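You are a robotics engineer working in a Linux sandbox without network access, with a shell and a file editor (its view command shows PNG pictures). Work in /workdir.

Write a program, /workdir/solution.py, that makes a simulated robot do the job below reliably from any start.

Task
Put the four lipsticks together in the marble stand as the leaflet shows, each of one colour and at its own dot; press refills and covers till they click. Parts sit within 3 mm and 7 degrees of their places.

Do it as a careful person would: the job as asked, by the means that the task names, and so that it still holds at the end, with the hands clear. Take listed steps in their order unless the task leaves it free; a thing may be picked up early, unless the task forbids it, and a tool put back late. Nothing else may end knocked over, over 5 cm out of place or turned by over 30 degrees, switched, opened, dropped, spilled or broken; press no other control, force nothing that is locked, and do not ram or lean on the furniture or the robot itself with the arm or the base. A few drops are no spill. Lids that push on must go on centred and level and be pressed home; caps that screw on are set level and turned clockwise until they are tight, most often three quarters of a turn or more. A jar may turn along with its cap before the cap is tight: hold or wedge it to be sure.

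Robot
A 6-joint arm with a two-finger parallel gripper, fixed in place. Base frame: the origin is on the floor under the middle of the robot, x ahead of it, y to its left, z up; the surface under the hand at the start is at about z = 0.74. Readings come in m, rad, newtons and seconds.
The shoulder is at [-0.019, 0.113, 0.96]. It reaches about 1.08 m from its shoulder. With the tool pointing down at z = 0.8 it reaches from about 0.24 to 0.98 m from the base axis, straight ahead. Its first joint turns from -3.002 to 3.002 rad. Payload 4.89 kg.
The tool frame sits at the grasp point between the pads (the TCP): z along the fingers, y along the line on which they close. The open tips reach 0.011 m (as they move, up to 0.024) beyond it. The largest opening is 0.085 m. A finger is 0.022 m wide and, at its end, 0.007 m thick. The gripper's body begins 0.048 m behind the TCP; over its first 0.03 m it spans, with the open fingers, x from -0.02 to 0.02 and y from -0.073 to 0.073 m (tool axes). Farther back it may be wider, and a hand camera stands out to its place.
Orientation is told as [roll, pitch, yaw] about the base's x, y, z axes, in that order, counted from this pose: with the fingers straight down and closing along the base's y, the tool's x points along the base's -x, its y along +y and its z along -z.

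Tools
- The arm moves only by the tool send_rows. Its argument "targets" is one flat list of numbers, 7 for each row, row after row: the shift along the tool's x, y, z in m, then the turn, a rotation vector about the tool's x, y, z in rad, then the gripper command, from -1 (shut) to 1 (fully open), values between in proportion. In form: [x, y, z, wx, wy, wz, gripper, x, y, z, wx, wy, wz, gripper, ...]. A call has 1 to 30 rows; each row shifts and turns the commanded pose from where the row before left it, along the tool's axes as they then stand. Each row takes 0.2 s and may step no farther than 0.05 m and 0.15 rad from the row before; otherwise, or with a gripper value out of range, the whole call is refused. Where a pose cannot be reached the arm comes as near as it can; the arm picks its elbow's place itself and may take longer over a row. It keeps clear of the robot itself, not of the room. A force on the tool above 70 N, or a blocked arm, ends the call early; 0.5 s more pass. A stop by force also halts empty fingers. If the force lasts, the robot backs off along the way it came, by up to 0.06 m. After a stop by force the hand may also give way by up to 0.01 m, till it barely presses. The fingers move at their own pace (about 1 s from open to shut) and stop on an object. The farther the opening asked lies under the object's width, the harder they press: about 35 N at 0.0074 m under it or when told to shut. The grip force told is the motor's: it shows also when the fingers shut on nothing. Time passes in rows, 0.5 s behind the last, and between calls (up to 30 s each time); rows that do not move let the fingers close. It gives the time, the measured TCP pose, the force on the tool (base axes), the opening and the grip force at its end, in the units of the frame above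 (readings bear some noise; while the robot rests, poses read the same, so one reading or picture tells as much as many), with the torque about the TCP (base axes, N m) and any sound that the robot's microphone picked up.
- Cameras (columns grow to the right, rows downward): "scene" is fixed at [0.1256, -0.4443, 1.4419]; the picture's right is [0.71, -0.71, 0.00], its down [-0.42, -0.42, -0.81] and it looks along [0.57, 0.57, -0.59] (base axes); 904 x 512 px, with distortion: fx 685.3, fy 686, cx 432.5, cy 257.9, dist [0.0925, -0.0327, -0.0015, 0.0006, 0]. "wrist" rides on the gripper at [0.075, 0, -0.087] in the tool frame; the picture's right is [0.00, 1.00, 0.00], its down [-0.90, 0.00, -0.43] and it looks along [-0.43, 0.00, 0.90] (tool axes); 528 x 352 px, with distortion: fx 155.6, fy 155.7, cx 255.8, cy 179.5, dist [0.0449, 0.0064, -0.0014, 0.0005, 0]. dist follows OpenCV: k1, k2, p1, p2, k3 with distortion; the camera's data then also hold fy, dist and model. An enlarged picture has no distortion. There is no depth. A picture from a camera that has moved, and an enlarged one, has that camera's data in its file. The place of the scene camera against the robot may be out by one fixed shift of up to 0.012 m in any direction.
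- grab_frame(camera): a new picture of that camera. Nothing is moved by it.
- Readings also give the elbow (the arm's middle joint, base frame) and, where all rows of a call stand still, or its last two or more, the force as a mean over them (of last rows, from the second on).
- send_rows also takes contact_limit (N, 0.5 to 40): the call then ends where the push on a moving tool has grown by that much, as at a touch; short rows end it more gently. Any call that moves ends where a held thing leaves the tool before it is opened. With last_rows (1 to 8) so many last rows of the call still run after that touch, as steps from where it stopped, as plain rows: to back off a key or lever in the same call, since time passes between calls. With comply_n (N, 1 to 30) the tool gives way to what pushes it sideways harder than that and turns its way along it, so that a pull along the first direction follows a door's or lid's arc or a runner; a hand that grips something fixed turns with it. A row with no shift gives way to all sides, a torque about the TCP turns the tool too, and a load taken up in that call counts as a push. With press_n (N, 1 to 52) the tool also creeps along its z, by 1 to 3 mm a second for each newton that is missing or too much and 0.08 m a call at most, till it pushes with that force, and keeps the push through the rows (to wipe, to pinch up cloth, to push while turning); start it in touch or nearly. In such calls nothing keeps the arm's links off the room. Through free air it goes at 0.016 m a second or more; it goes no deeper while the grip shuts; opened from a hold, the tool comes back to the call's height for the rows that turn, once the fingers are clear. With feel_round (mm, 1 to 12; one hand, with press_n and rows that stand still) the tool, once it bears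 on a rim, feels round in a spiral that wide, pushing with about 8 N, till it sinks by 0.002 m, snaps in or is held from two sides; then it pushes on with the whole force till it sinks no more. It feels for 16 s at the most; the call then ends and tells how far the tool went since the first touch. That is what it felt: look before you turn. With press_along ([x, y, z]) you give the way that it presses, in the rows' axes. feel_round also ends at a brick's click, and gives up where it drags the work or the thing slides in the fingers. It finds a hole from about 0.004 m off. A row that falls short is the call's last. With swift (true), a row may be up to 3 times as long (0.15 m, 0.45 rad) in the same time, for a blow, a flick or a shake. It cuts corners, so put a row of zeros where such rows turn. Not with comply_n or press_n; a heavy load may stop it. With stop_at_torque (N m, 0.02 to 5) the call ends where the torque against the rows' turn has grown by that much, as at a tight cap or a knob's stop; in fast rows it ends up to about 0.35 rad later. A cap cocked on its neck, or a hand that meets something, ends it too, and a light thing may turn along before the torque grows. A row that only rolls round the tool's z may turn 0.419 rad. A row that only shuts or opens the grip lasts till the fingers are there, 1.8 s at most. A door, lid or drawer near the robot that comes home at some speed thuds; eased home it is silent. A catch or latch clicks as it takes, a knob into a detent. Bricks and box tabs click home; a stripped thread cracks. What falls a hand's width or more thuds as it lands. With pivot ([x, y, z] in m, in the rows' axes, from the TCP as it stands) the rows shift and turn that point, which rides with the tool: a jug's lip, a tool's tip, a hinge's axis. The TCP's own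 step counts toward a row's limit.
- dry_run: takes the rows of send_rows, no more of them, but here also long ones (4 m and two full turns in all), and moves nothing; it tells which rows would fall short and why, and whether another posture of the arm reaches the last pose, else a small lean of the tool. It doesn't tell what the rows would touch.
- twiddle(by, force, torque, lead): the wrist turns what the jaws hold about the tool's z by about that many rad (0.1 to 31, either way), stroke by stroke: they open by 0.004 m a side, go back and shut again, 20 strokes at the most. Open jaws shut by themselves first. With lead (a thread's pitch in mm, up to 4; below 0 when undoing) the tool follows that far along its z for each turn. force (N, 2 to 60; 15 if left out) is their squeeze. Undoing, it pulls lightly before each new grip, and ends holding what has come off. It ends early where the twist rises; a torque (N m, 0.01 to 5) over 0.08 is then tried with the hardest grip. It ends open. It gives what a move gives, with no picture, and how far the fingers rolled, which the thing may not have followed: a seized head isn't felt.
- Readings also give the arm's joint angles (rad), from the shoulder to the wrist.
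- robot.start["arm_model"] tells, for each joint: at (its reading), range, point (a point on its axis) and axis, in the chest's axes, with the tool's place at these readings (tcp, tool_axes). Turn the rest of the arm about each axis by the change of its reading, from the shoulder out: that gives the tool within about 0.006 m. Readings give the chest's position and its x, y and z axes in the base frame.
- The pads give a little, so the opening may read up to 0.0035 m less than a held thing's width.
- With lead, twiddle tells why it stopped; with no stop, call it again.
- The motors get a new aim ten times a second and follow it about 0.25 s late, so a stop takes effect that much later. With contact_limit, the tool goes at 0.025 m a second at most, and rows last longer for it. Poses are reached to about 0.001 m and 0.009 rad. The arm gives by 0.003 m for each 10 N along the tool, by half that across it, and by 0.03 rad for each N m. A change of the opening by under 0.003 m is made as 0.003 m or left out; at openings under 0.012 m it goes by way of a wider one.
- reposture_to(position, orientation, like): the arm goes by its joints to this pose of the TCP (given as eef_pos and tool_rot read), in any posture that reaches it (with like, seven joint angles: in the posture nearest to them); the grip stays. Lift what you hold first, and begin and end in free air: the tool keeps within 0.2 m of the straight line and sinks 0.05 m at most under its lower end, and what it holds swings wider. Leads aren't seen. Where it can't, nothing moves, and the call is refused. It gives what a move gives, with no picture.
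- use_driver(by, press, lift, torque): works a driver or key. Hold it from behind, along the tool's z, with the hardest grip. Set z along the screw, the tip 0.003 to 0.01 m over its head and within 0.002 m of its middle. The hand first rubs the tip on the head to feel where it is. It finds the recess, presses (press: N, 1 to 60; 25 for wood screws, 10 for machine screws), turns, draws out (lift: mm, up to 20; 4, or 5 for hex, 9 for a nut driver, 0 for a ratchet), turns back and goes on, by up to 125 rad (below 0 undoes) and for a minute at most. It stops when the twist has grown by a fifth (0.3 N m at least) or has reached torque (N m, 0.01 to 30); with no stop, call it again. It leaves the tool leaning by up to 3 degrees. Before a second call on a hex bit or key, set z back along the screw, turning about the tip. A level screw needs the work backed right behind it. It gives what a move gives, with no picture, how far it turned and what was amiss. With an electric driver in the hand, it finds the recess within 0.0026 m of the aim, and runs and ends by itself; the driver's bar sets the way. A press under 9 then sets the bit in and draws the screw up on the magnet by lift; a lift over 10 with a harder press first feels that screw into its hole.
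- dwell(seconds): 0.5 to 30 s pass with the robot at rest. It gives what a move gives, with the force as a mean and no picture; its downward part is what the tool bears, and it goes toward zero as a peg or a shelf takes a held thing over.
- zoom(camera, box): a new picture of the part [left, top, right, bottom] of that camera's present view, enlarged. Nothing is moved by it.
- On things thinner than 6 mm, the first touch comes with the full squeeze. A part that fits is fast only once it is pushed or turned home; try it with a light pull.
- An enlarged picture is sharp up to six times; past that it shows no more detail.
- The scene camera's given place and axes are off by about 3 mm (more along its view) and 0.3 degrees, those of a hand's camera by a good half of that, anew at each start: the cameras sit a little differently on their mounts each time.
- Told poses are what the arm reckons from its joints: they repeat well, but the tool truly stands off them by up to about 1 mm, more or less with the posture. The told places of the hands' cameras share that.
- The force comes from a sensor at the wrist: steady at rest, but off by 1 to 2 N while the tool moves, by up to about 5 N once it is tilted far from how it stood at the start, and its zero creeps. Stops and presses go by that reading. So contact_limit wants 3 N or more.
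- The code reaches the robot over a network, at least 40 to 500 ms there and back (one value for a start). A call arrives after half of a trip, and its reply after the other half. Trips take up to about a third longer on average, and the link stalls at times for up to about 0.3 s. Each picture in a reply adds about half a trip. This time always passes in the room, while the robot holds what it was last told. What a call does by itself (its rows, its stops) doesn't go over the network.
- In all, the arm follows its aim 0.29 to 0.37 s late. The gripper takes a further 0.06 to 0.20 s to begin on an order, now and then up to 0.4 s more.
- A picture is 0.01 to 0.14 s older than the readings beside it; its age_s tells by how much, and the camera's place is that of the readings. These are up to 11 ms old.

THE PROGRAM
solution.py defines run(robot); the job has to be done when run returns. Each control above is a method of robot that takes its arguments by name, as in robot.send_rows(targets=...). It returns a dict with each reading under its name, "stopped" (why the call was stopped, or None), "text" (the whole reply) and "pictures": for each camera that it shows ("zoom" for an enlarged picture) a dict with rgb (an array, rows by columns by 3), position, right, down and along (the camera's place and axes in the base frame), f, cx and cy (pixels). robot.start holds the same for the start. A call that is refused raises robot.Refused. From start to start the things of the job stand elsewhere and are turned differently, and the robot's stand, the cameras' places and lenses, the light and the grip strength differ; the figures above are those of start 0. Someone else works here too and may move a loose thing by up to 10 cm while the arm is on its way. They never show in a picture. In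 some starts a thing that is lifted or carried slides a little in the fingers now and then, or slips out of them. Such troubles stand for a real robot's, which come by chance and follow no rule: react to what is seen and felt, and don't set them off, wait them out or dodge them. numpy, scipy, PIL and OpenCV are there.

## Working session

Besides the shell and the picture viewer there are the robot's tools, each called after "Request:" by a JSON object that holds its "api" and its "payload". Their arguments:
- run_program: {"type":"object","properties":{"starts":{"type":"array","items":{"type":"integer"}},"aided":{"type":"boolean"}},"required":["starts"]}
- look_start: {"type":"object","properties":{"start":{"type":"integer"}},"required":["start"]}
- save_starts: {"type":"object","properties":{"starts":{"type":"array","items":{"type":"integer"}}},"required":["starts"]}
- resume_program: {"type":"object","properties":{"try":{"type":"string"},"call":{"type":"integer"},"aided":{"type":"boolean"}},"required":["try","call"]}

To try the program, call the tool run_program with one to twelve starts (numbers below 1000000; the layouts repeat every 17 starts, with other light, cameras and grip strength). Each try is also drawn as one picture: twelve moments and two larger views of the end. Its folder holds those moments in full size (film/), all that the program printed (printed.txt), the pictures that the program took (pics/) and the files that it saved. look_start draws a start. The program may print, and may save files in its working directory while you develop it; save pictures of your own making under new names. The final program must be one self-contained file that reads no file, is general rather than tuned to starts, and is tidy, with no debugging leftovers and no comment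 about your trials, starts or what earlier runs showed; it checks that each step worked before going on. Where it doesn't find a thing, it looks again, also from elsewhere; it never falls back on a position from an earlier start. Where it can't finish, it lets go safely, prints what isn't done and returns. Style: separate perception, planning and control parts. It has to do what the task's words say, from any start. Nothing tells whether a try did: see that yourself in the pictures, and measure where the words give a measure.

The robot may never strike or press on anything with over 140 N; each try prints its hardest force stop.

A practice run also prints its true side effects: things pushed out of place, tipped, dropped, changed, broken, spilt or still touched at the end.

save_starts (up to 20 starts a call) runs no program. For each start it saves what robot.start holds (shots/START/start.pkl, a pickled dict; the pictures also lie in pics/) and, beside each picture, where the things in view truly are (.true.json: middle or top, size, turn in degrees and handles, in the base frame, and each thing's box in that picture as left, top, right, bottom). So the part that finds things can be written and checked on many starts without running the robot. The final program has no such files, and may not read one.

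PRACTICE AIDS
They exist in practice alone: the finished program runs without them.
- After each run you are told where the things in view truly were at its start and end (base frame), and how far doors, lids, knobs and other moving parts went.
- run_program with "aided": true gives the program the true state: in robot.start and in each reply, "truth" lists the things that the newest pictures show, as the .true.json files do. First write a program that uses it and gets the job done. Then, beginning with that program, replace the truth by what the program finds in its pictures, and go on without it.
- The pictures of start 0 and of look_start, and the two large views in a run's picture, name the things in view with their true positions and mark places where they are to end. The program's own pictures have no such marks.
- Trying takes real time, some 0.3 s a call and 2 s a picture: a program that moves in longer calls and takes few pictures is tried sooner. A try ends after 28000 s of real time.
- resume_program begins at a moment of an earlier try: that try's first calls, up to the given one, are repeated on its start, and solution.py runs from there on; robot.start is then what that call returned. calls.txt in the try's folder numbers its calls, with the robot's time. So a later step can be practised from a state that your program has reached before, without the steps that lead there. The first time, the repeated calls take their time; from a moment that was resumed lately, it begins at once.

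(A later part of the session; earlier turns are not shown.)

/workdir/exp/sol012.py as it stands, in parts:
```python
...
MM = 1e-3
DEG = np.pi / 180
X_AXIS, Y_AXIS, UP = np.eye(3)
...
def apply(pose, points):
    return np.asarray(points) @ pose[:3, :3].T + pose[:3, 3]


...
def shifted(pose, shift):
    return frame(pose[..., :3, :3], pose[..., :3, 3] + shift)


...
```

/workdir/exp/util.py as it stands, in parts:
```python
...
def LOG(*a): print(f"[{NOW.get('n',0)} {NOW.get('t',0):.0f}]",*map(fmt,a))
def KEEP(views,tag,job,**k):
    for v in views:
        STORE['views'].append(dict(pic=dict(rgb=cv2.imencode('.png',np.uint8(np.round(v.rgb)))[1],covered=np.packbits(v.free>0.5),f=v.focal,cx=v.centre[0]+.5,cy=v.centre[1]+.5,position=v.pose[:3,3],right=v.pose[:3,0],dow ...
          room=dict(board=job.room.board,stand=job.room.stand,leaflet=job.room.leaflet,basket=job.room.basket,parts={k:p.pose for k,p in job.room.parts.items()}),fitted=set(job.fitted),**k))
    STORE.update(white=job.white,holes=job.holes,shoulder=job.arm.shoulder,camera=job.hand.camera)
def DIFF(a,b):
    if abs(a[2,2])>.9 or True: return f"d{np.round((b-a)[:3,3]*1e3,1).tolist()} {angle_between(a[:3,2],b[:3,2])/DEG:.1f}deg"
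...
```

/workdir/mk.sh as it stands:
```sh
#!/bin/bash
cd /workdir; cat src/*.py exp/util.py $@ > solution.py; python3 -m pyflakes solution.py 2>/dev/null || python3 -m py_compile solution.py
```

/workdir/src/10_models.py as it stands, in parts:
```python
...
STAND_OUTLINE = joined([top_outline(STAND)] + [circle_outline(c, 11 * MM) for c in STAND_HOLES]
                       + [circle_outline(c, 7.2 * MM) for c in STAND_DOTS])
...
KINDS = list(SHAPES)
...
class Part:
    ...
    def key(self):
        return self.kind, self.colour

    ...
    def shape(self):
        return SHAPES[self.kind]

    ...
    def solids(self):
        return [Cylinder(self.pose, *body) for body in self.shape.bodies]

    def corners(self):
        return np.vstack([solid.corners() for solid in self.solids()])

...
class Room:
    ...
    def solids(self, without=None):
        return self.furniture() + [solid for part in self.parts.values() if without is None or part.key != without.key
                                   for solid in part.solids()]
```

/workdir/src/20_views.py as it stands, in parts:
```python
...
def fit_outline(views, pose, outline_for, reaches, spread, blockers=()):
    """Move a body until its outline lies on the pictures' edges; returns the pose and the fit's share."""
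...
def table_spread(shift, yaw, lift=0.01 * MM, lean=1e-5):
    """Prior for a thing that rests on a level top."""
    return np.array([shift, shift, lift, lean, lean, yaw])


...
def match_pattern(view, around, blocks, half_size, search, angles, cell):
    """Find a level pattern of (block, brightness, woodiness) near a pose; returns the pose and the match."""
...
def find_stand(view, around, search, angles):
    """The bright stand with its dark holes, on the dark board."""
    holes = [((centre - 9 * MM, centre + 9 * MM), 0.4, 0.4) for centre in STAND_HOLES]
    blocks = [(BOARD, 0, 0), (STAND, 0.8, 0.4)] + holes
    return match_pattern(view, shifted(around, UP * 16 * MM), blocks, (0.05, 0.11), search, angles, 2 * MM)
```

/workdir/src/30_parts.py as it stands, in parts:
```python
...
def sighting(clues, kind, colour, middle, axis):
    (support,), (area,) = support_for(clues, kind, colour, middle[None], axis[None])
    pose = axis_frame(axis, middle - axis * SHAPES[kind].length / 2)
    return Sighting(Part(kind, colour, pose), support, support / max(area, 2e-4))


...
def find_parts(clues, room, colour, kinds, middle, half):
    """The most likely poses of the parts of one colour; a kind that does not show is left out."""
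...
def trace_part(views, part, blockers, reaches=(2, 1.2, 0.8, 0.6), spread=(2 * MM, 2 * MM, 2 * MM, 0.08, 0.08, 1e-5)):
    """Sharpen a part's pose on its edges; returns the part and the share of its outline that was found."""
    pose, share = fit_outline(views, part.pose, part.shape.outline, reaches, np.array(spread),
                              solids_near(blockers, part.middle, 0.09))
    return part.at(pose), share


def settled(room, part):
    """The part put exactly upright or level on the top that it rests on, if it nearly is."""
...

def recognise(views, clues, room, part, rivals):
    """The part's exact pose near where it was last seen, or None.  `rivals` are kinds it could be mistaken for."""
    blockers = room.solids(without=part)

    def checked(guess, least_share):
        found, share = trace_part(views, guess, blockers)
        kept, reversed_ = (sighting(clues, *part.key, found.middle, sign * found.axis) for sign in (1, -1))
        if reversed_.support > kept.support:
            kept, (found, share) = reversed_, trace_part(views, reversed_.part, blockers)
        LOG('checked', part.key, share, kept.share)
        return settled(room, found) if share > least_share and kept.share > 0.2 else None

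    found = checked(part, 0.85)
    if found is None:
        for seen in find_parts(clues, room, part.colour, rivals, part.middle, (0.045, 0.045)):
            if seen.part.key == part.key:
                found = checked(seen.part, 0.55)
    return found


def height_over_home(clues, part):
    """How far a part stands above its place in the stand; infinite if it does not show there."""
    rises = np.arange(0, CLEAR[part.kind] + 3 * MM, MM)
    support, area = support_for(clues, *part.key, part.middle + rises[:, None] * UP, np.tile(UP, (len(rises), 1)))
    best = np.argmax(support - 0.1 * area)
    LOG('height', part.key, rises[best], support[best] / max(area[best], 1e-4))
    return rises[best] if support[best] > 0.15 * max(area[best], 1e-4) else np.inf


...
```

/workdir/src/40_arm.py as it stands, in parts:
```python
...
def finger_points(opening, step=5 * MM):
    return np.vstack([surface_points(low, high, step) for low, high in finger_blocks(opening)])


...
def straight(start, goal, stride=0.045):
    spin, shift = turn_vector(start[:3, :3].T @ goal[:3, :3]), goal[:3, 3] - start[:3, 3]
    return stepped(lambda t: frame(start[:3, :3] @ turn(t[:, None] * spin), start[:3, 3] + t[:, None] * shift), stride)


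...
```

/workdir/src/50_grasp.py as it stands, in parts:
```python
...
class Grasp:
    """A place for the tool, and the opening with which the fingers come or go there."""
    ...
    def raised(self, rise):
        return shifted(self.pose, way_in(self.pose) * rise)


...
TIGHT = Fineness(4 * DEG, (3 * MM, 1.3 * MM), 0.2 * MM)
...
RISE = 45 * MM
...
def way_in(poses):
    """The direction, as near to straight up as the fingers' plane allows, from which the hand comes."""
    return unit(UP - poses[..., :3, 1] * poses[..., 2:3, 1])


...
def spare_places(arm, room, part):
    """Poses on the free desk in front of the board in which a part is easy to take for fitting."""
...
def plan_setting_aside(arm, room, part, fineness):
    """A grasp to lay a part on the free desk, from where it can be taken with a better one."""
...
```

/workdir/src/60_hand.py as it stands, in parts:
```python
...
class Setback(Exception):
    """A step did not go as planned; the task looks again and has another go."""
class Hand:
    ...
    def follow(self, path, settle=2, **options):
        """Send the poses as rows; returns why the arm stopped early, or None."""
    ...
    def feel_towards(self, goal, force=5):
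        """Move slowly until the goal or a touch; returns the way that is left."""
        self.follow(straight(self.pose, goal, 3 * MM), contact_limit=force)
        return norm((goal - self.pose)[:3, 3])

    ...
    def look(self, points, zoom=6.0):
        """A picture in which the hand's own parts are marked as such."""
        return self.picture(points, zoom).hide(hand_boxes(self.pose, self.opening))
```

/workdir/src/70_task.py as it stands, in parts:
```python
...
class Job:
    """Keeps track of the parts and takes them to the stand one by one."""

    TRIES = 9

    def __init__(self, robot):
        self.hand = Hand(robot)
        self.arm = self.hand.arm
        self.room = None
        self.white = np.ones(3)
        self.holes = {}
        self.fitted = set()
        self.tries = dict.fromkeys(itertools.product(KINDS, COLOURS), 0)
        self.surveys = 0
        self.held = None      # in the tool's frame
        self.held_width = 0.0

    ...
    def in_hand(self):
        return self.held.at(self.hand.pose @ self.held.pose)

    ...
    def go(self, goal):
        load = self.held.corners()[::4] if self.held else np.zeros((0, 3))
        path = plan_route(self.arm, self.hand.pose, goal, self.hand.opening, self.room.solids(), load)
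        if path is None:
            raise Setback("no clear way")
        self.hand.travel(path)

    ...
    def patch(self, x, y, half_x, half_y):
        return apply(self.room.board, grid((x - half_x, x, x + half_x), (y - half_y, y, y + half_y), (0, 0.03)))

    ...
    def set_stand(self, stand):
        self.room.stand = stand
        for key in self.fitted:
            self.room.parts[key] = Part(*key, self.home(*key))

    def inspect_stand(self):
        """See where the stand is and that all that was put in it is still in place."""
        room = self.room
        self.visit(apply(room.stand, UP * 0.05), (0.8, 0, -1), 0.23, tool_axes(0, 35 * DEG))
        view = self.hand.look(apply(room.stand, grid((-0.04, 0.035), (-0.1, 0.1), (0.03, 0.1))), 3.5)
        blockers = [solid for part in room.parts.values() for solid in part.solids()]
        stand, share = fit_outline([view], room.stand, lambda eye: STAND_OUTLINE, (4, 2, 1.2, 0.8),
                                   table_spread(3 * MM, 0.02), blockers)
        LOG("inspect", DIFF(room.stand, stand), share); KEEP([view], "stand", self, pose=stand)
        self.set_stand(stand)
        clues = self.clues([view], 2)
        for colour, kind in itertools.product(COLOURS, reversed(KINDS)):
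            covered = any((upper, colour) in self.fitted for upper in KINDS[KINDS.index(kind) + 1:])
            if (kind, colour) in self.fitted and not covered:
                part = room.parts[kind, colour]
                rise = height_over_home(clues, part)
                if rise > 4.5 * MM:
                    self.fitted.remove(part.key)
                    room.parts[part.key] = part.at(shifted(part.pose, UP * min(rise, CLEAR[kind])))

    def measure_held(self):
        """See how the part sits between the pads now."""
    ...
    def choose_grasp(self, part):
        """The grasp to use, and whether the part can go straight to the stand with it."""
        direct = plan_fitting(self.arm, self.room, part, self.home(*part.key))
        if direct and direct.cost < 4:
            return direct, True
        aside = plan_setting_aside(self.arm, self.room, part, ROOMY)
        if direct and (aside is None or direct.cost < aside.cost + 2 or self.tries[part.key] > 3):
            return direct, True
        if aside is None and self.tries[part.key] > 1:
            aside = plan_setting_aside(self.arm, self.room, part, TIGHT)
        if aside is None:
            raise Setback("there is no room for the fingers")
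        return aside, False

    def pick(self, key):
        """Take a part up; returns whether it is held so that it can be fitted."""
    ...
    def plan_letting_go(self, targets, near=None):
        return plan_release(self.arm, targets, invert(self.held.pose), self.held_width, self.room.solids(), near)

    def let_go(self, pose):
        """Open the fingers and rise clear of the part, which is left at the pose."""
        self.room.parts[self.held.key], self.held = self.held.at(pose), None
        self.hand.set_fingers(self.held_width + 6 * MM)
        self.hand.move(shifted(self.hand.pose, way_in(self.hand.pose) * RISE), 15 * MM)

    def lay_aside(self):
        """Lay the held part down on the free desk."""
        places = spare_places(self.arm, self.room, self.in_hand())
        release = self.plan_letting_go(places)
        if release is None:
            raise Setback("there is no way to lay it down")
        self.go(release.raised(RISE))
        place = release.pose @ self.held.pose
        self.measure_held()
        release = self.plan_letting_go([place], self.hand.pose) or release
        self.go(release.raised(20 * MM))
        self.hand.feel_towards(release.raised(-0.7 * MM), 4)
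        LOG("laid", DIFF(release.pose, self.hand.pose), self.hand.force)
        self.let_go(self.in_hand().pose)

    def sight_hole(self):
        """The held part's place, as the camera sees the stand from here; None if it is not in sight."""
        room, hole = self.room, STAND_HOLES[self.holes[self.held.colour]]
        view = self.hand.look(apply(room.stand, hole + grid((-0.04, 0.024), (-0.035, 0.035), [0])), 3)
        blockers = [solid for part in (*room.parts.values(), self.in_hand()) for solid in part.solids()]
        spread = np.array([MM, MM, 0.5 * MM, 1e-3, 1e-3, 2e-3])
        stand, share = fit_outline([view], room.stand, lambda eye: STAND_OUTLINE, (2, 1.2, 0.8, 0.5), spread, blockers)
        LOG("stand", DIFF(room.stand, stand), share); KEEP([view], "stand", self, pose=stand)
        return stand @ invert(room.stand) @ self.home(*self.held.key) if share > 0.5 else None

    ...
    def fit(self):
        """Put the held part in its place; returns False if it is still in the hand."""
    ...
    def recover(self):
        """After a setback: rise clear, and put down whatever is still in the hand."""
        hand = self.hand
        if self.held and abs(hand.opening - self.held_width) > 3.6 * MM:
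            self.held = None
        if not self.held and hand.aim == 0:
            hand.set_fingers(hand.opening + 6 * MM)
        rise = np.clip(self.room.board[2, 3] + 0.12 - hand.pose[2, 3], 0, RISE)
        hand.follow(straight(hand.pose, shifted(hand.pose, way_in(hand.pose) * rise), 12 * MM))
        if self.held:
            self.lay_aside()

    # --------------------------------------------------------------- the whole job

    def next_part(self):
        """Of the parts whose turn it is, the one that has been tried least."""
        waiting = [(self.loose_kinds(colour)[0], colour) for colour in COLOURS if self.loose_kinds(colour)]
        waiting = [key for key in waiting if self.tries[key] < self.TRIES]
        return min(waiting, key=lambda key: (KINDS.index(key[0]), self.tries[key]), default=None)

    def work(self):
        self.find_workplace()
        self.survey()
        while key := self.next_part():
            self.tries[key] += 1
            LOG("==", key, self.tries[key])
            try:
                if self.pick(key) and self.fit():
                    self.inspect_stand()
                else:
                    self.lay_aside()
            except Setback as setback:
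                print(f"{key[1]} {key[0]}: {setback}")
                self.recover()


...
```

Request:
{"api": "run_program", "payload": {"starts": [9], "aided": true}}

```text
start 9: the program ran to its end; ended at 971 s after 552 calls; force stops 0; side effects: none; picture: runs/018_start9/film.png
truly, at the start (base frame, m): lipstick case middle [0.714, 0.58, 0.766], turned -88.0 degrees; lipstick case middle [0.544, 0.585, 0.766], turned 175.0 degrees; lipstick case middle [0.556, 0.297, 0.766], turned 26.0 degrees; lipstick case middle [0.54, 0.371, 0.766], turned 14.0 degrees; lipstick refill middle [0.67, 0.521, 0.781], turned -90.0 degrees; lipstick cover middle [0.537, 0.15, 0.758], turned 96.0 degrees; lipstick refill middle [0.753, 0.217, 0.749], turned 35.0 degrees; lipstick cover middle [0.702, 0.031, 0.758], turned -111.0 degrees; lipstick refill middle [0.789, 0.506, 0.749], turned -9.0 degrees; lipstick cover middle [0.608, -0.187, 0.751], turned 90.0 degrees; lipstick refill middle [0.746, 0.163, 0.749], turned 159.0 degrees; lipstick cover middle [0.5, 0.05, 0.751], turned 66.0 degrees; lipstick stand middle [0.622, 0.265, 0.761], turned -90.0 degrees; lipstick work board middle [0.625, 0.265, 0.75], turned -90.0 degrees
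truly, at the end (base frame, m): lipstick case middle [0.631, 0.336, 0.776], turned -48.0 degrees; lipstick case middle [0.631, 0.288, 0.776], turned -164.0 degrees; lipstick case middle [0.632, 0.241, 0.776], turned 46.0 degrees; lipstick case middle [0.632, 0.192, 0.776], turned 17.0 degrees; lipstick cover middle [0.631, 0.336, 0.818], turned -166.0 degrees; lipstick cover middle [0.631, 0.288, 0.818], turned -134.0 degrees; lipstick cover middle [0.632, 0.241, 0.818], turned -146.0 degrees; lipstick cover middle [0.632, 0.192, 0.818], turned -139.0 degrees; lipstick stand middle [0.622, 0.265, 0.761], turned -90.0 degrees; lipstick work board middle [0.625, 0.265, 0.75], turned -90.0 degrees; lipstick leaflet middle [0.88, 0.265, 0.873], turned -90.0 degrees
7(a75A r3 g5.0 d5.0 h38 w21)
[425 762] down d[-0.1, -0.4, -0.4] 0.3deg [-0.2, 0.4, 0.5]
[426 763] shut 0.0205 23.80 [-0.2, 0.6, 0.3]
[430 772] held d[0.2, 0.5, -0.3] 0.5deg 0.97 0.0205 true[0.8, 0.4, -2.0] 1
[431 772] stand d[-0.0, 0.2, -0.3] 0.0deg 0.83
[433 778] over d[0.1, 0.3, -0.2] 0.1deg true[-0.6, 1.5, 0.1] 0
[434 782] slide 2.70 [-0.5, 0.2] [-0.2, 0.4, 2.6]
[435 784] push -0.60 [0.2, 0.1, 11.1] False
[436 786] push -0.70 [0.1, 0.4, 14.1] False
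[437 787]    ! ['heard: snap']
[437 787] push -1.70 [-0.5, 1.1, 18.3] True
[444 802] inspect d[0.3, -0.0, 0.0] 0.0deg 0.99
[444 802] height cover-red 0.00 0.71
[444 802] height cover-pink 0.00 0.86
[444 802] height refill-orange 0.00 0.47
[444 802] height cover-purple 0.0010 0.95
[444 802] == cover-orange 2
[450 812] checked cover-orange 0.0465 -0.97
[495 849] survey 12
[503 868] checked cover-orange 0.99 0.96
[503 868] look cover-orange d[-0.4, -0.6, 0.0] 0.3deg true[0.8, -1.3, -2.0] 0
[507 880] checked cover-orange 0.90 0.97
[507 880] look cover-orange d[0.0, 0.1, 0.0] 0.0deg true[0.8, -1.2, -2.0] 0
[507 880] grasp False 1.3(a90B r2 g5.0 d5.0 h23 w21)
[510 888] down d[-0.0, -0.8, -0.4] 0.4deg [-0.2, 0.3, 0.0]
[511 890] shut 0.0205 23.70 [-0.3, 0.3, 0.2]
[515 898] held d[0.2, 1.2, 0.1] 0.4deg 0.97 0.0205 true[1.5, 0.0, -1.5] 1
[517 904] laid d[0.7, -0.1, 0.3] 0.2deg [0.0, -0.1, 0.6]
[519 909] == cover-orange 3
[525 916] checked cover-orange 0.89 0.98
[525 916] look cover-orange d[0.5, -0.6, -0.2] 0.2deg true[1.2, -0.6, -1.0] 0
[529 926] checked cover-orange 0.84 0.98
[529 926] checked cover-orange 0.84 0.98
[529 926] look cover-orange d[-0.1, -0.3, 0.0] 0.1deg true[1.0, -0.9, -1.0] 0
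[529 926] grasp True 3.6(a30A r-4 g5.0 d5.0 h14 w21)
[532 934] down d[0.3, -0.7, -0.6] 0.2deg [-0.1, 1.7, 1.3]
[533 936] shut 0.0205 23.80 [-0.1, 1.4, 1.3]
[537 944] held d[-2.4, -0.3, 1.7] 1.2deg 0.97 0.0205 true[0.3, -1.1, -1.3] -1
[538 944] stand d[-0.4, -0.1, -0.0] 0.0deg 0.99
[540 950] over d[0.0, 0.2, 0.1] 0.0deg true[1.2, -1.0, -0.4] -1
[541 954] slide 2.50 [0.5, 0.3] [-0.5, 0.0, 1.4]
[542 956] push -0.50 [-1.0, -0.1, 8.4] False
[543 958] push -0.70 [-1.1, -0.1, 10.8] False
[544 959] push -0.80 [-1.1, -0.2, 12.5] False
[545 961]    ! ['heard: snap']
[545 961] push -2.10 [-1.8, -0.1, 15.0] True
[552 970] inspect d[-0.3, -0.1, 0.0] 0.0deg 0.99
[552 970] height cover-red 0.00 0.66
[552 970] height cover-pink 0.00 0.86
[552 970] height cover-orange 0.0010 0.90
[552 970] height cover-purple 0.0010 0.96
[552 970] END cpu 63.34
```

```bash
cd /workdir && grep -v -E "push|height|checked" runs/018_start9/printed.txt | cut -c1-170 | head -215
```

```text
[16 21] calibration [0.626, 0.264, 0.739] [-1.8, -1.5, -0.6] 0.99 {'red': 3, 'pink': 2, 'orange': 1, 'purple': 0}
[60 62] survey 12
[60 62] == case-red 1
[65 81] look case-red d[0.2, -0.5, 0.0] 0.0deg true[1.2, -0.9, -1.5] 0
[69 86] look case-red d[-0.1, 0.1, 0.0] 0.0deg true[1.1, -0.8, -1.5] 0
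[69 86] grasp True 1.0(a30A r0 g5.0 d16.0 h26 w21)
[72 94] down d[-0.2, 0.1, -0.3] 0.3deg [0.0, 0.3, 0.1]
[73 96] shut 0.0209 23.80 [0.1, 0.4, 0.1]
[77 102] held d[0.4, 0.5, 0.6] 0.3deg 0.94 0.0209 true[1.0, -0.4, -1.4] 0
[78 102] stand d[0.1, 0.4, -0.1] 0.0deg 1.00
[80 107] over d[0.3, -0.7, -0.6] 0.1deg true[1.4, -0.2, -1.2] 0
[81 109] slide 15.55 [0.2, 0.1] [0.4, 0.9, 0.6]
[82 111] press {} 7.05 [0.1, 0.0] [-0.4, 2.6, 0.7]
[83 113] slide 0.85 [-0.4, 0.0] [0.4, 0.7, 0.9]
[88 121] inspect d[0.2, 0.0, 0.0] 0.0deg 1.00
[88 121] == case-pink 1
[94 131] look case-pink d[-0.2, -0.6, 0.0] 0.0deg true[1.1, -0.7, -1.5] 0
[98 138] look case-pink d[-0.1, 0.1, 0.0] 0.0deg true[1.0, -0.6, -1.5] 0
[98 138] grasp True 1.0(a45A r0 g5.0 d16.0 h29 w21)
[101 146] down d[-0.0, -0.4, -1.2] 0.4deg [0.2, 0.4, 0.5]
[102 147] shut 0.0209 23.60 [0.3, 0.3, 0.5]
[106 154] held d[0.6, 0.6, 0.8] 0.4deg 1.00 0.0209 true[0.9, -1.0, -1.4] 0
[107 154] stand d[-0.3, 0.3, -0.0] 0.0deg 0.96
[109 160] over d[-0.1, 0.7, 0.0] 0.2deg true[0.8, -0.1, -0.5] -1
[110 162] slide 0.94 [0.3, 0.6] [0.4, -0.4, 1.2]
[115 170] inspect d[-0.5, 0.0, 0.0] 0.0deg 1.00
[115 170] == case-orange 1
[120 179] look case-orange d[0.7, 0.0, 0.0] 0.0deg true[1.3, -0.8, -1.5] 0
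[124 186] look case-orange d[-0.0, 0.2, 0.0] 0.0deg true[1.3, -0.6, -1.5] 0
[124 186] grasp True 1.0(a45A r0 g5.0 d16.0 h29 w21)
[127 194] down d[0.3, 0.7, -0.7] 0.5deg [0.0, 0.5, 0.3]
[128 195] shut 0.0205 23.50 [-0.1, 0.7, 0.4]
[132 200] held d[0.4, 0.4, 0.9] 0.6deg 0.99 0.0205 true[1.1, -0.4, -1.6] 1
[133 200] stand d[0.1, 0.2, -0.1] 0.0deg 0.98
[135 206] over d[0.2, 0.4, -0.0] 0.2deg true[1.2, 0.7, -0.6] -1
[136 209] slide 1.05 [0.1, 0.2] [1.1, -0.1, 0.5]
[141 216] inspect d[0.4, -0.1, 0.0] 0.0deg 0.99
[141 216] == case-purple 1
[146 225] look case-purple d[0.1, 0.5, 0.0] 0.0deg true[1.4, -0.6, -1.5] 0
[150 231] look case-purple d[-0.0, 0.1, 0.0] 0.0deg true[1.4, -0.5, -1.5] 0
[150 231] grasp True 1.0(a45A r0 g5.0 d16.0 h29 w21)
[153 239] down d[0.3, -0.2, -0.7] 0.2deg [0.3, 0.9, -0.3]
[154 240] shut 0.0209 23.40 [0.2, 1.4, 0.4]
[158 246] held d[0.4, -0.3, 0.8] 0.3deg 0.99 0.0209 true[0.3, -1.3, -1.3] 0
[159 246] stand d[-0.4, 0.2, -0.0] 0.0deg 0.96
[161 252] over d[-0.2, -0.6, 0.1] 0.2deg true[1.4, -0.4, -0.3] 0
[162 254] slide 15.74 [-0.2, -0.1] [-0.2, 0.0, -0.2]
[163 256] press {} 1.04 [0.2, 0.1] [-0.3, -0.3, 0.4]
[164 257] slide 1.04 [0.2, 0.1] [0.1, -0.2, 1.1]
[169 265] inspect d[-0.4, -0.0, 0.0] 0.0deg 0.99
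[169 265] == refill-red 1
[174 275] look refill-red d[0.1, -0.9, 0.0] 0.0deg true[1.3, -1.1, -1.6] 0
[179 282] look refill-red d[-0.1, 0.5, 0.0] 0.0deg true[1.2, -0.6, -1.6] 0
[179 282] grasp True 0.2(a45A r0 g5.0 d16.0 h29 w17)
[182 290] down d[0.0, 0.0, -0.4] 0.3deg [0.1, 0.4, 0.5]
[183 292] shut 0.0167 24.10 [0.0, 0.6, 0.2]
[187 297] held d[0.9, 0.5, 0.5] 0.2deg 1.00 0.0167 true[2.1, -0.7, -2.0] 0
[188 297] stand d[0.4, 0.2, 0.0] 0.0deg 0.99
[190 303] over d[0.0, 0.3, 0.7] 0.2deg true[2.2, 0.6, -0.7] 0
[191 306] slide 1.82 [0.0, -0.1] [0.1, -0.8, 0.9]
[195 312]    ! ['heard: snap']
[202 323] inspect d[0.4, -0.1, 0.0] 0.0deg 0.99
[202 323] == refill-pink 1
[208 336] look refill-pink d[1.1, 2.3, 0.0] 3.5deg true[1.2, -1.4, -2.0] 0
[212 344] look refill-pink d[-0.0, -0.0, 0.0] 0.0deg true[1.1, -1.4, -2.0] 0
[212 344] grasp True 2.6(a75B r-0 g5.0 d5.0 h32 w17)
[215 352] down d[0.8, -0.4, -0.6] 0.2deg [-0.4, -0.2, -0.4]
[216 354] shut 0.0167 23.60 [-0.3, -0.2, -0.2]
[220 362] held d[-0.3, -0.3, -0.5] 0.7deg 0.97 0.0167 true[0.8, -0.7, -2.8] 0
[221 362] stand d[-0.7, -0.1, 0.1] 0.0deg 0.50
[224 370] inspect d[0.0, 0.1, 0.0] 0.0deg 0.99
[227 376] held d[-2.8, 5.0, -1.5] 5.0deg 1.00 0.0167 true[0.2, -0.8, -2.7] 0
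[228 376] stand d[0.3, -0.5, -0.1] 0.0deg 0.50
[230 382] over d[-1.1, -0.3, 0.6] 0.3deg true[-0.8, -0.4, -1.9] -1
[231 385] slide 0.64 [-0.8, -0.3] [-0.3, 0.1, 1.8]
[234 390]    ! ['heard: snap']
[241 402] inspect d[0.0, -0.1, 0.0] 0.0deg 0.99
[241 402] == refill-orange 1
[249 415] look refill-orange d[-0.0, -0.2, 0.0] 0.8deg true[0.8, -1.5, -2.0] 0
[253 424] look refill-orange d[-0.2, 0.2, 0.0] 0.1deg true[0.6, -1.3, -2.0] 0
[253 424] grasp False 1.7(a90B r1 g5.0 d5.0 h35 w17)
[256 432] down d[-0.4, -0.4, -1.0] 0.5deg [0.4, 0.5, 0.5]
[257 434] shut 0.0167 23.90 [0.6, 0.3, 0.3]
[261 443] held d[0.4, 1.1, -0.5] 0.7deg 0.98 0.0167 true[1.2, 0.8, -2.0] -1
[263 450] laid d[-0.2, 0.9, 0.4] 0.2deg [-0.7, 0.0, 1.1]
[265 454] == refill-purple 1
[271 468] look refill-purple d[0.3, -0.4, 0.0] 1.1deg true[0.8, -0.5, -2.0] 0
[275 474] look refill-purple d[0.2, -0.0, 0.0] 0.2deg true[0.9, -0.5, -2.0] 0
[275 474] grasp True 2.4(a75B r1 g5.0 d5.0 h32 w17)
[278 482] down d[-0.0, 0.2, -0.7] 0.3deg [0.4, 0.0, 0.3]
[279 483] shut 0.0167 24.30 [0.6, 0.0, 0.6]
[283 492] held d[-0.5, -0.2, -1.3] 0.5deg 1.00 0.0167 true[-0.2, -1.2, -3.2] 1
[284 492] stand d[-0.6, -0.5, -0.1] 0.0deg 0.83
[286 497] over d[0.5, 0.4, 0.2] 0.0deg true[-0.8, -0.3, -2.4] -1
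[287 500] slide 0.66 [-0.9, 0.5] [-0.7, -0.6, 1.6]
[290 505]    ! ['heard: snap']
[296 516] inspect d[-0.1, 0.3, 0.0] 0.0deg 1.00
[296 516] == refill-orange 2
[302 526] look refill-orange d[1.3, -0.9, -0.3] 0.1deg true[1.2, 0.0, -1.0] 0
[306 534] look refill-orange d[0.0, 0.0, 0.0] 0.0deg true[1.2, 0.0, -1.0] 0
[306 534] grasp True 3.1(a30A r4 g5.0 d5.0 h26 w17)
[309 542] down d[-0.7, 0.4, -0.8] 0.3deg [0.1, 0.9, 1.4]
[310 544] shut 0.0167 22.70 [0.0, 1.2, 1.4]
[314 552] held d[-0.2, -0.4, -0.3] 0.5deg 0.99 0.0167 true[1.2, -1.2, -2.0] 1
[315 552] stand d[-0.1, -0.2, 0.0] 0.0deg 0.99
[317 558] over d[0.5, -0.6, -1.1] 0.2deg true[0.6, -0.7, -0.6] -1
[318 561] slide 1.98 [0.6, -0.2] [-0.5, -0.2, 4.1]
[321 566]    ! ['heard: snap']
[329 577] inspect d[-0.1, -0.2, 0.0] 0.0deg 0.98
[329 577] == cover-red 1
[335 586] look cover-red d[-0.3, 0.7, 0.0] 0.1deg true[0.8, -0.7, -1.0] 1
[339 595] look cover-red d[-0.1, -0.1, 0.0] 0.0deg true[0.7, -0.8, -1.0] 1
[339 595] grasp True 3.1(a60A r5 g5.0 d5.0 h35 w21)
[342 603] down d[-0.1, 0.3, -0.7] 0.1deg [-0.3, 0.4, 0.9]
[343 605] shut 0.0209 24.00 [-0.1, 0.4, 0.6]
[347 613] held d[1.7, 0.7, -0.8] 0.8deg 0.93 0.0209 true[2.8, 0.7, -1.3] 1
[348 613] stand d[0.1, 0.1, 0.1] 0.0deg 1.00
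[350 619] over d[-0.0, -0.2, 0.1] 0.1deg true[3.1, 0.8, -0.2] -1
[351 623] slide 2.33 [-0.1, 0.0] [0.0, -0.3, 1.6]
[355 630]    ! ['heard: snap']
[362 640] inspect d[0.3, 0.0, 0.0] 0.0deg 0.99
[362 640] == cover-pink 1
[368 648] look cover-pink d[-0.4, -0.4, 0.0] 0.5deg true[1.2, -1.2, -1.0] 0
[372 655] look cover-pink d[-0.0, 0.0, 0.0] 0.0deg true[1.2, -1.2, -1.0] 0
[372 655] grasp True 1.2(a60A r-6 g5.0 d11.0 h41 w21)
[375 663] down d[0.1, -0.6, -0.4] 0.0deg [-0.7, 0.5, 0.6]
[376 664] shut 0.0209 23.90 [-1.0, 0.6, 0.6]
[380 672] held d[0.4, 0.1, -0.6] 0.2deg 0.98 0.0209 true[1.2, -0.5, -1.6] 0
[381 672] stand d[-0.3, -0.1, 0.2] 0.0deg 0.97
[383 678] over d[-0.4, -0.6, 0.7] 0.3deg true[1.5, -0.7, -0.7] -1
[384 683] slide 2.59 [-0.4, 0.0] [0.1, -0.3, 0.9]
[388 689]    ! ['heard: snap']
[395 700] inspect d[-0.2, 0.0, 0.0] 0.0deg 0.99
[395 700] == cover-orange 1
[401 710] look cover-orange d[-0.2, 0.2, 0.0] 1.3deg true[0.6, -0.9, -2.0] 0
[406 722] look cover-orange d[0.0, 0.0, 0.0] 0.0deg true[-79.4, -56.9, -2.0] 0
[406 722] grasp True 3.3(a60A r-3 g5.0 d5.0 h23 w21)
[409 730] down d[0.6, 0.4, -0.8] 0.1deg [0.6, 0.7, 0.0]
[410 732] shut 0.00 19.00 [1.0, 0.9, -0.3]
orange cover: the fingers missed it
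[412 736] == cover-purple 1
[418 746] look cover-purple d[-0.4, -1.1, 0.0] 0.4deg true[0.4, -1.0, -2.0] 0
[422 754] look cover-purple d[-0.0, 0.0, 0.0] 0.1deg true[0.4, -1.0, -2.0] 0
[422 754] grasp True 2.7(a75A r3 g5.0 d5.0 h38 w21)
[425 762] down d[-0.1, -0.4, -0.4] 0.3deg [-0.2, 0.4, 0.5]
[426 763] shut 0.0205 23.80 [-0.2, 0.6, 0.3]
[430 772] held d[0.2, 0.5, -0.3] 0.5deg 0.97 0.0205 true[0.8, 0.4, -2.0] 1
[431 772] stand d[-0.0, 0.2, -0.3] 0.0deg 0.83
[433 778] over d[0.1, 0.3, -0.2] 0.1deg true[-0.6, 1.5, 0.1] 0
[434 782] slide 2.70 [-0.5, 0.2] [-0.2, 0.4, 2.6]
[437 787]    ! ['heard: snap']
[444 802] inspect d[0.3, -0.0, 0.0] 0.0deg 0.99
[444 802] == cover-orange 2
[495 849] survey 12
[503 868] look cover-orange d[-0.4, -0.6, 0.0] 0.3deg true[0.8, -1.3, -2.0] 0
[507 880] look cover-orange d[0.0, 0.1, 0.0] 0.0deg true[0.8, -1.2, -2.0] 0
[507 880] grasp False 1.3(a90B r2 g5.0 d5.0 h23 w21)
[510 888] down d[-0.0, -0.8, -0.4] 0.4deg [-0.2, 0.3, 0.0]
[511 890] shut 0.0205 23.70 [-0.3, 0.3, 0.2]
[515 898] held d[0.2, 1.2, 0.1] 0.4deg 0.97 0.0205 true[1.5, 0.0, -1.5] 1
[517 904] laid d[0.7, -0.1, 0.3] 0.2deg [0.0, -0.1, 0.6]
[519 909] == cover-orange 3
[525 916] look cover-orange d[0.5, -0.6, -0.2] 0.2deg true[1.2, -0.6, -1.0] 0
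[529 926] look cover-orange d[-0.1, -0.3, 0.0] 0.1deg true[1.0, -0.9, -1.0] 0
[529 926] grasp True 3.6(a30A r-4 g5.0 d5.0 h14 w21)
[532 934] down d[0.3, -0.7, -0.6] 0.2deg [-0.1, 1.7, 1.3]
[533 936] shut 0.0205 23.80 [-0.1, 1.4, 1.3]
[537 944] held d[-2.4, -0.3, 1.7] 1.2deg 0.97 0.0205 true[0.3, -1.1, -1.3] -1
[538 944] stand d[-0.4, -0.1, -0.0] 0.0deg 0.99
[540 950] over d[0.0, 0.2, 0.1] 0.0deg true[1.2, -1.0, -0.4] -1
[541 954] slide 2.50 [0.5, 0.3] [-0.5, 0.0, 1.4]
[545 961]    ! ['heard: snap']
[552 970] inspect d[-0.3, -0.1, 0.0] 0.0deg 0.99
[552 970] END cpu 63.34
```

```bash
cd /workdir && python3 - <<'EOF'
p='/workdir/src/30_parts.py'; s=open(p).read()
a=s.index('def recognise'); b=s.index('def height_over_home')
s=s[:a]+'''def recognise(views, clues, room, part, rivals):
    """The part's exact pose near where it was last seen, or None.  `rivals` are kinds it could be mistaken for."""
    blockers = room.solids(without=part)

    def checked(guess, least_share):
        found, share = trace_part(views, guess, blockers)
        seen, turned = (sighting(clues, *part.key, found.middle, sign * found.axis) for sign in (1, -1))
        if turned.support > seen.support:
            seen, (found, share) = turned, trace_part(views, turned.part, blockers)
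        _, latest = trace_part(views[-1:], found, blockers, (0.8,), [0.4 * MM] * 3 + [1e-3] * 3)
        LOG('checked', part.key, share, seen.share, latest)
        return settled(room, found) if share > least_share and seen.share > 0.2 and latest > 0.45 else None

    found = checked(part, 0.8)
    if found is None:
        for seen in find_parts(clues, room, part.colour, rivals, part.middle, (0.045, 0.045)):
            if seen.part.key == part.key:
                found = checked(seen.part, 0.55)
    return found


'''+s[b:]
open(p,'w').write(s)

p='/workdir/src/70_task.py'; s=open(p).read()
s=s.replace('''        self.surveys = 0
''','''        self.crowded = set()
        self.surveys = 0
''')
s=s.replace('''        if aside is None and self.tries[part.key] > 1:
            aside = plan_setting_aside(self.arm, self.room, part, TIGHT)
        if aside is None:
            raise Setback''','''        if aside is None and part.key in self.crowded:
            aside = plan_setting_aside(self.arm, self.room, part, TIGHT)
        if aside is None:
            self.crowded.add(part.key)
            raise Setback''')
s=s.replace('''        stand, share = fit_outline([view], room.stand, lambda eye: STAND_OUTLINE, (4, 2, 1.2, 0.8),
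                                   table_spread(3 * MM, 0.02), blockers)
        LOG("inspect", DIFF(room.stand, stand), share); KEEP([view], "stand", self, pose=stand)
        self.set_stand(stand)
''','''        stand, share = trace_stand(view, room.stand, blockers)
        LOG("inspect", DIFF(room.stand, stand), share); KEEP([view], "stand", self, pose=stand)
        if share < 0.7:
            view = self.hand.look(self.patch(0, 0, 0.12, 0.22), 2.5)
            guess, _ = find_stand(view, room.stand, 0.11, np.arange(-30, 31, 2) * DEG)
            stand, share = max((stand, share), trace_stand(view, guess, []), key=lambda fit: fit[1])
            LOG("searched", DIFF(room.stand, stand), share); KEEP([view], "stand", self, pose=stand)
        if share < 0.4:
            raise Setback("the stand was not found")
        self.set_stand(stand)
''')
a=s.index('    def lay_aside'); b=s.index('    def sight_hole')
s=s[:a]+'''    def lay_aside(self):
        """Lay the held part down on the free desk."""
        hand = self.hand
        places = spare_places(self.arm, self.room, self.in_hand())
        release = self.plan_letting_go(places)
        if release is None:
            release = plain_release(hand.pose, self.in_hand(), self.held_width, places[0])
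        self.go(release.raised(RISE))
        place = release.pose @ self.held.pose
        self.measure_held()
        release = (self.plan_letting_go([place], hand.pose)
                   or plain_release(hand.pose, self.in_hand(), self.held_width, places[0]))
        self.go(release.raised(20 * MM))
        hand.feel_towards(release.raised(-1.5 * MM), 4)
        LOG("laid", DIFF(release.pose, hand.pose), hand.force)
        self.crowded.discard(self.held.key)
        self.let_go(self.in_hand().pose)

'''+s[b:]
s=s.replace("if share > 0.5 else None","if share > 0.45 else None")
s=s.replace('''        hand.follow(straight(hand.pose, shifted(hand.pose, way_in(hand.pose) * rise), 12 * MM))
        if self.held:
            self.lay_aside()
''','''        hand.follow(straight(hand.pose, shifted(hand.pose, way_in(hand.pose) * rise), 12 * MM))
''').replace('"""After a setback: rise clear, and put down whatever is still in the hand."""','"""After a setback: see whether the hand is empty, and rise clear."""')
s=s.replace('''        """Of the parts whose turn it is, the one that has been tried least."""''','''        """One of the parts whose turn it is; those that are hemmed in or have often failed come last."""''')
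s=s.replace("key=lambda key: (KINDS.index(key[0]), self.tries[key]), default=None)","key=lambda key: (KINDS.index(key[0]), self.tries[key] // 4, key in self.crowded), default=None)")
s=s.replace('''            try:
                if self.pick(key) and self.fit():''','''            try:
                if self.held:
                    self.lay_aside()
                if self.pick(key) and self.fit():''')
s=s.replace("TRIES = 9","TRIES = 12")
open(p,'w').write(s)

p='/workdir/src/20_views.py'; s=open(p).read()
s=s.replace('''    return match_pattern(view, shifted(around, UP * 16 * MM), blocks, (0.05, 0.11), search, angles, 2 * MM)
''','''    pose, match = match_pattern(view, shifted(around, UP * 16 * MM), blocks, (0.05, 0.11), search, angles, 2 * MM)
    return shifted(pose, -UP * 16 * MM), match


def trace_stand(view, stand, blockers):
    return fit_outline([view], stand, lambda eye: STAND_OUTLINE, (4, 2, 1.2, 0.8), table_spread(3 * MM, 0.03), blockers)
''')
open(p,'w').write(s)
p='/workdir/src/50_grasp.py'; s=open(p).read()
s+='''

def plain_release(tool, part, width, place):
    """Where the tool, turned as it is, sets a held part down on the desk at a place."""
    lowest = min(part.corners()[:, 2].min(), apply(tool, finger_points(width + 6 * MM))[:, 2].min())
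    shift = (*(place[:3, 3] - part.middle)[:2], place[2, 3] - part.shape.radius - lowest)
    return Grasp(shifted(tool, shift), width, width + 6 * MM, 0)
'''
open(p,'w').write(s)
EOF
./mk.sh
```

```text
(no output)
```

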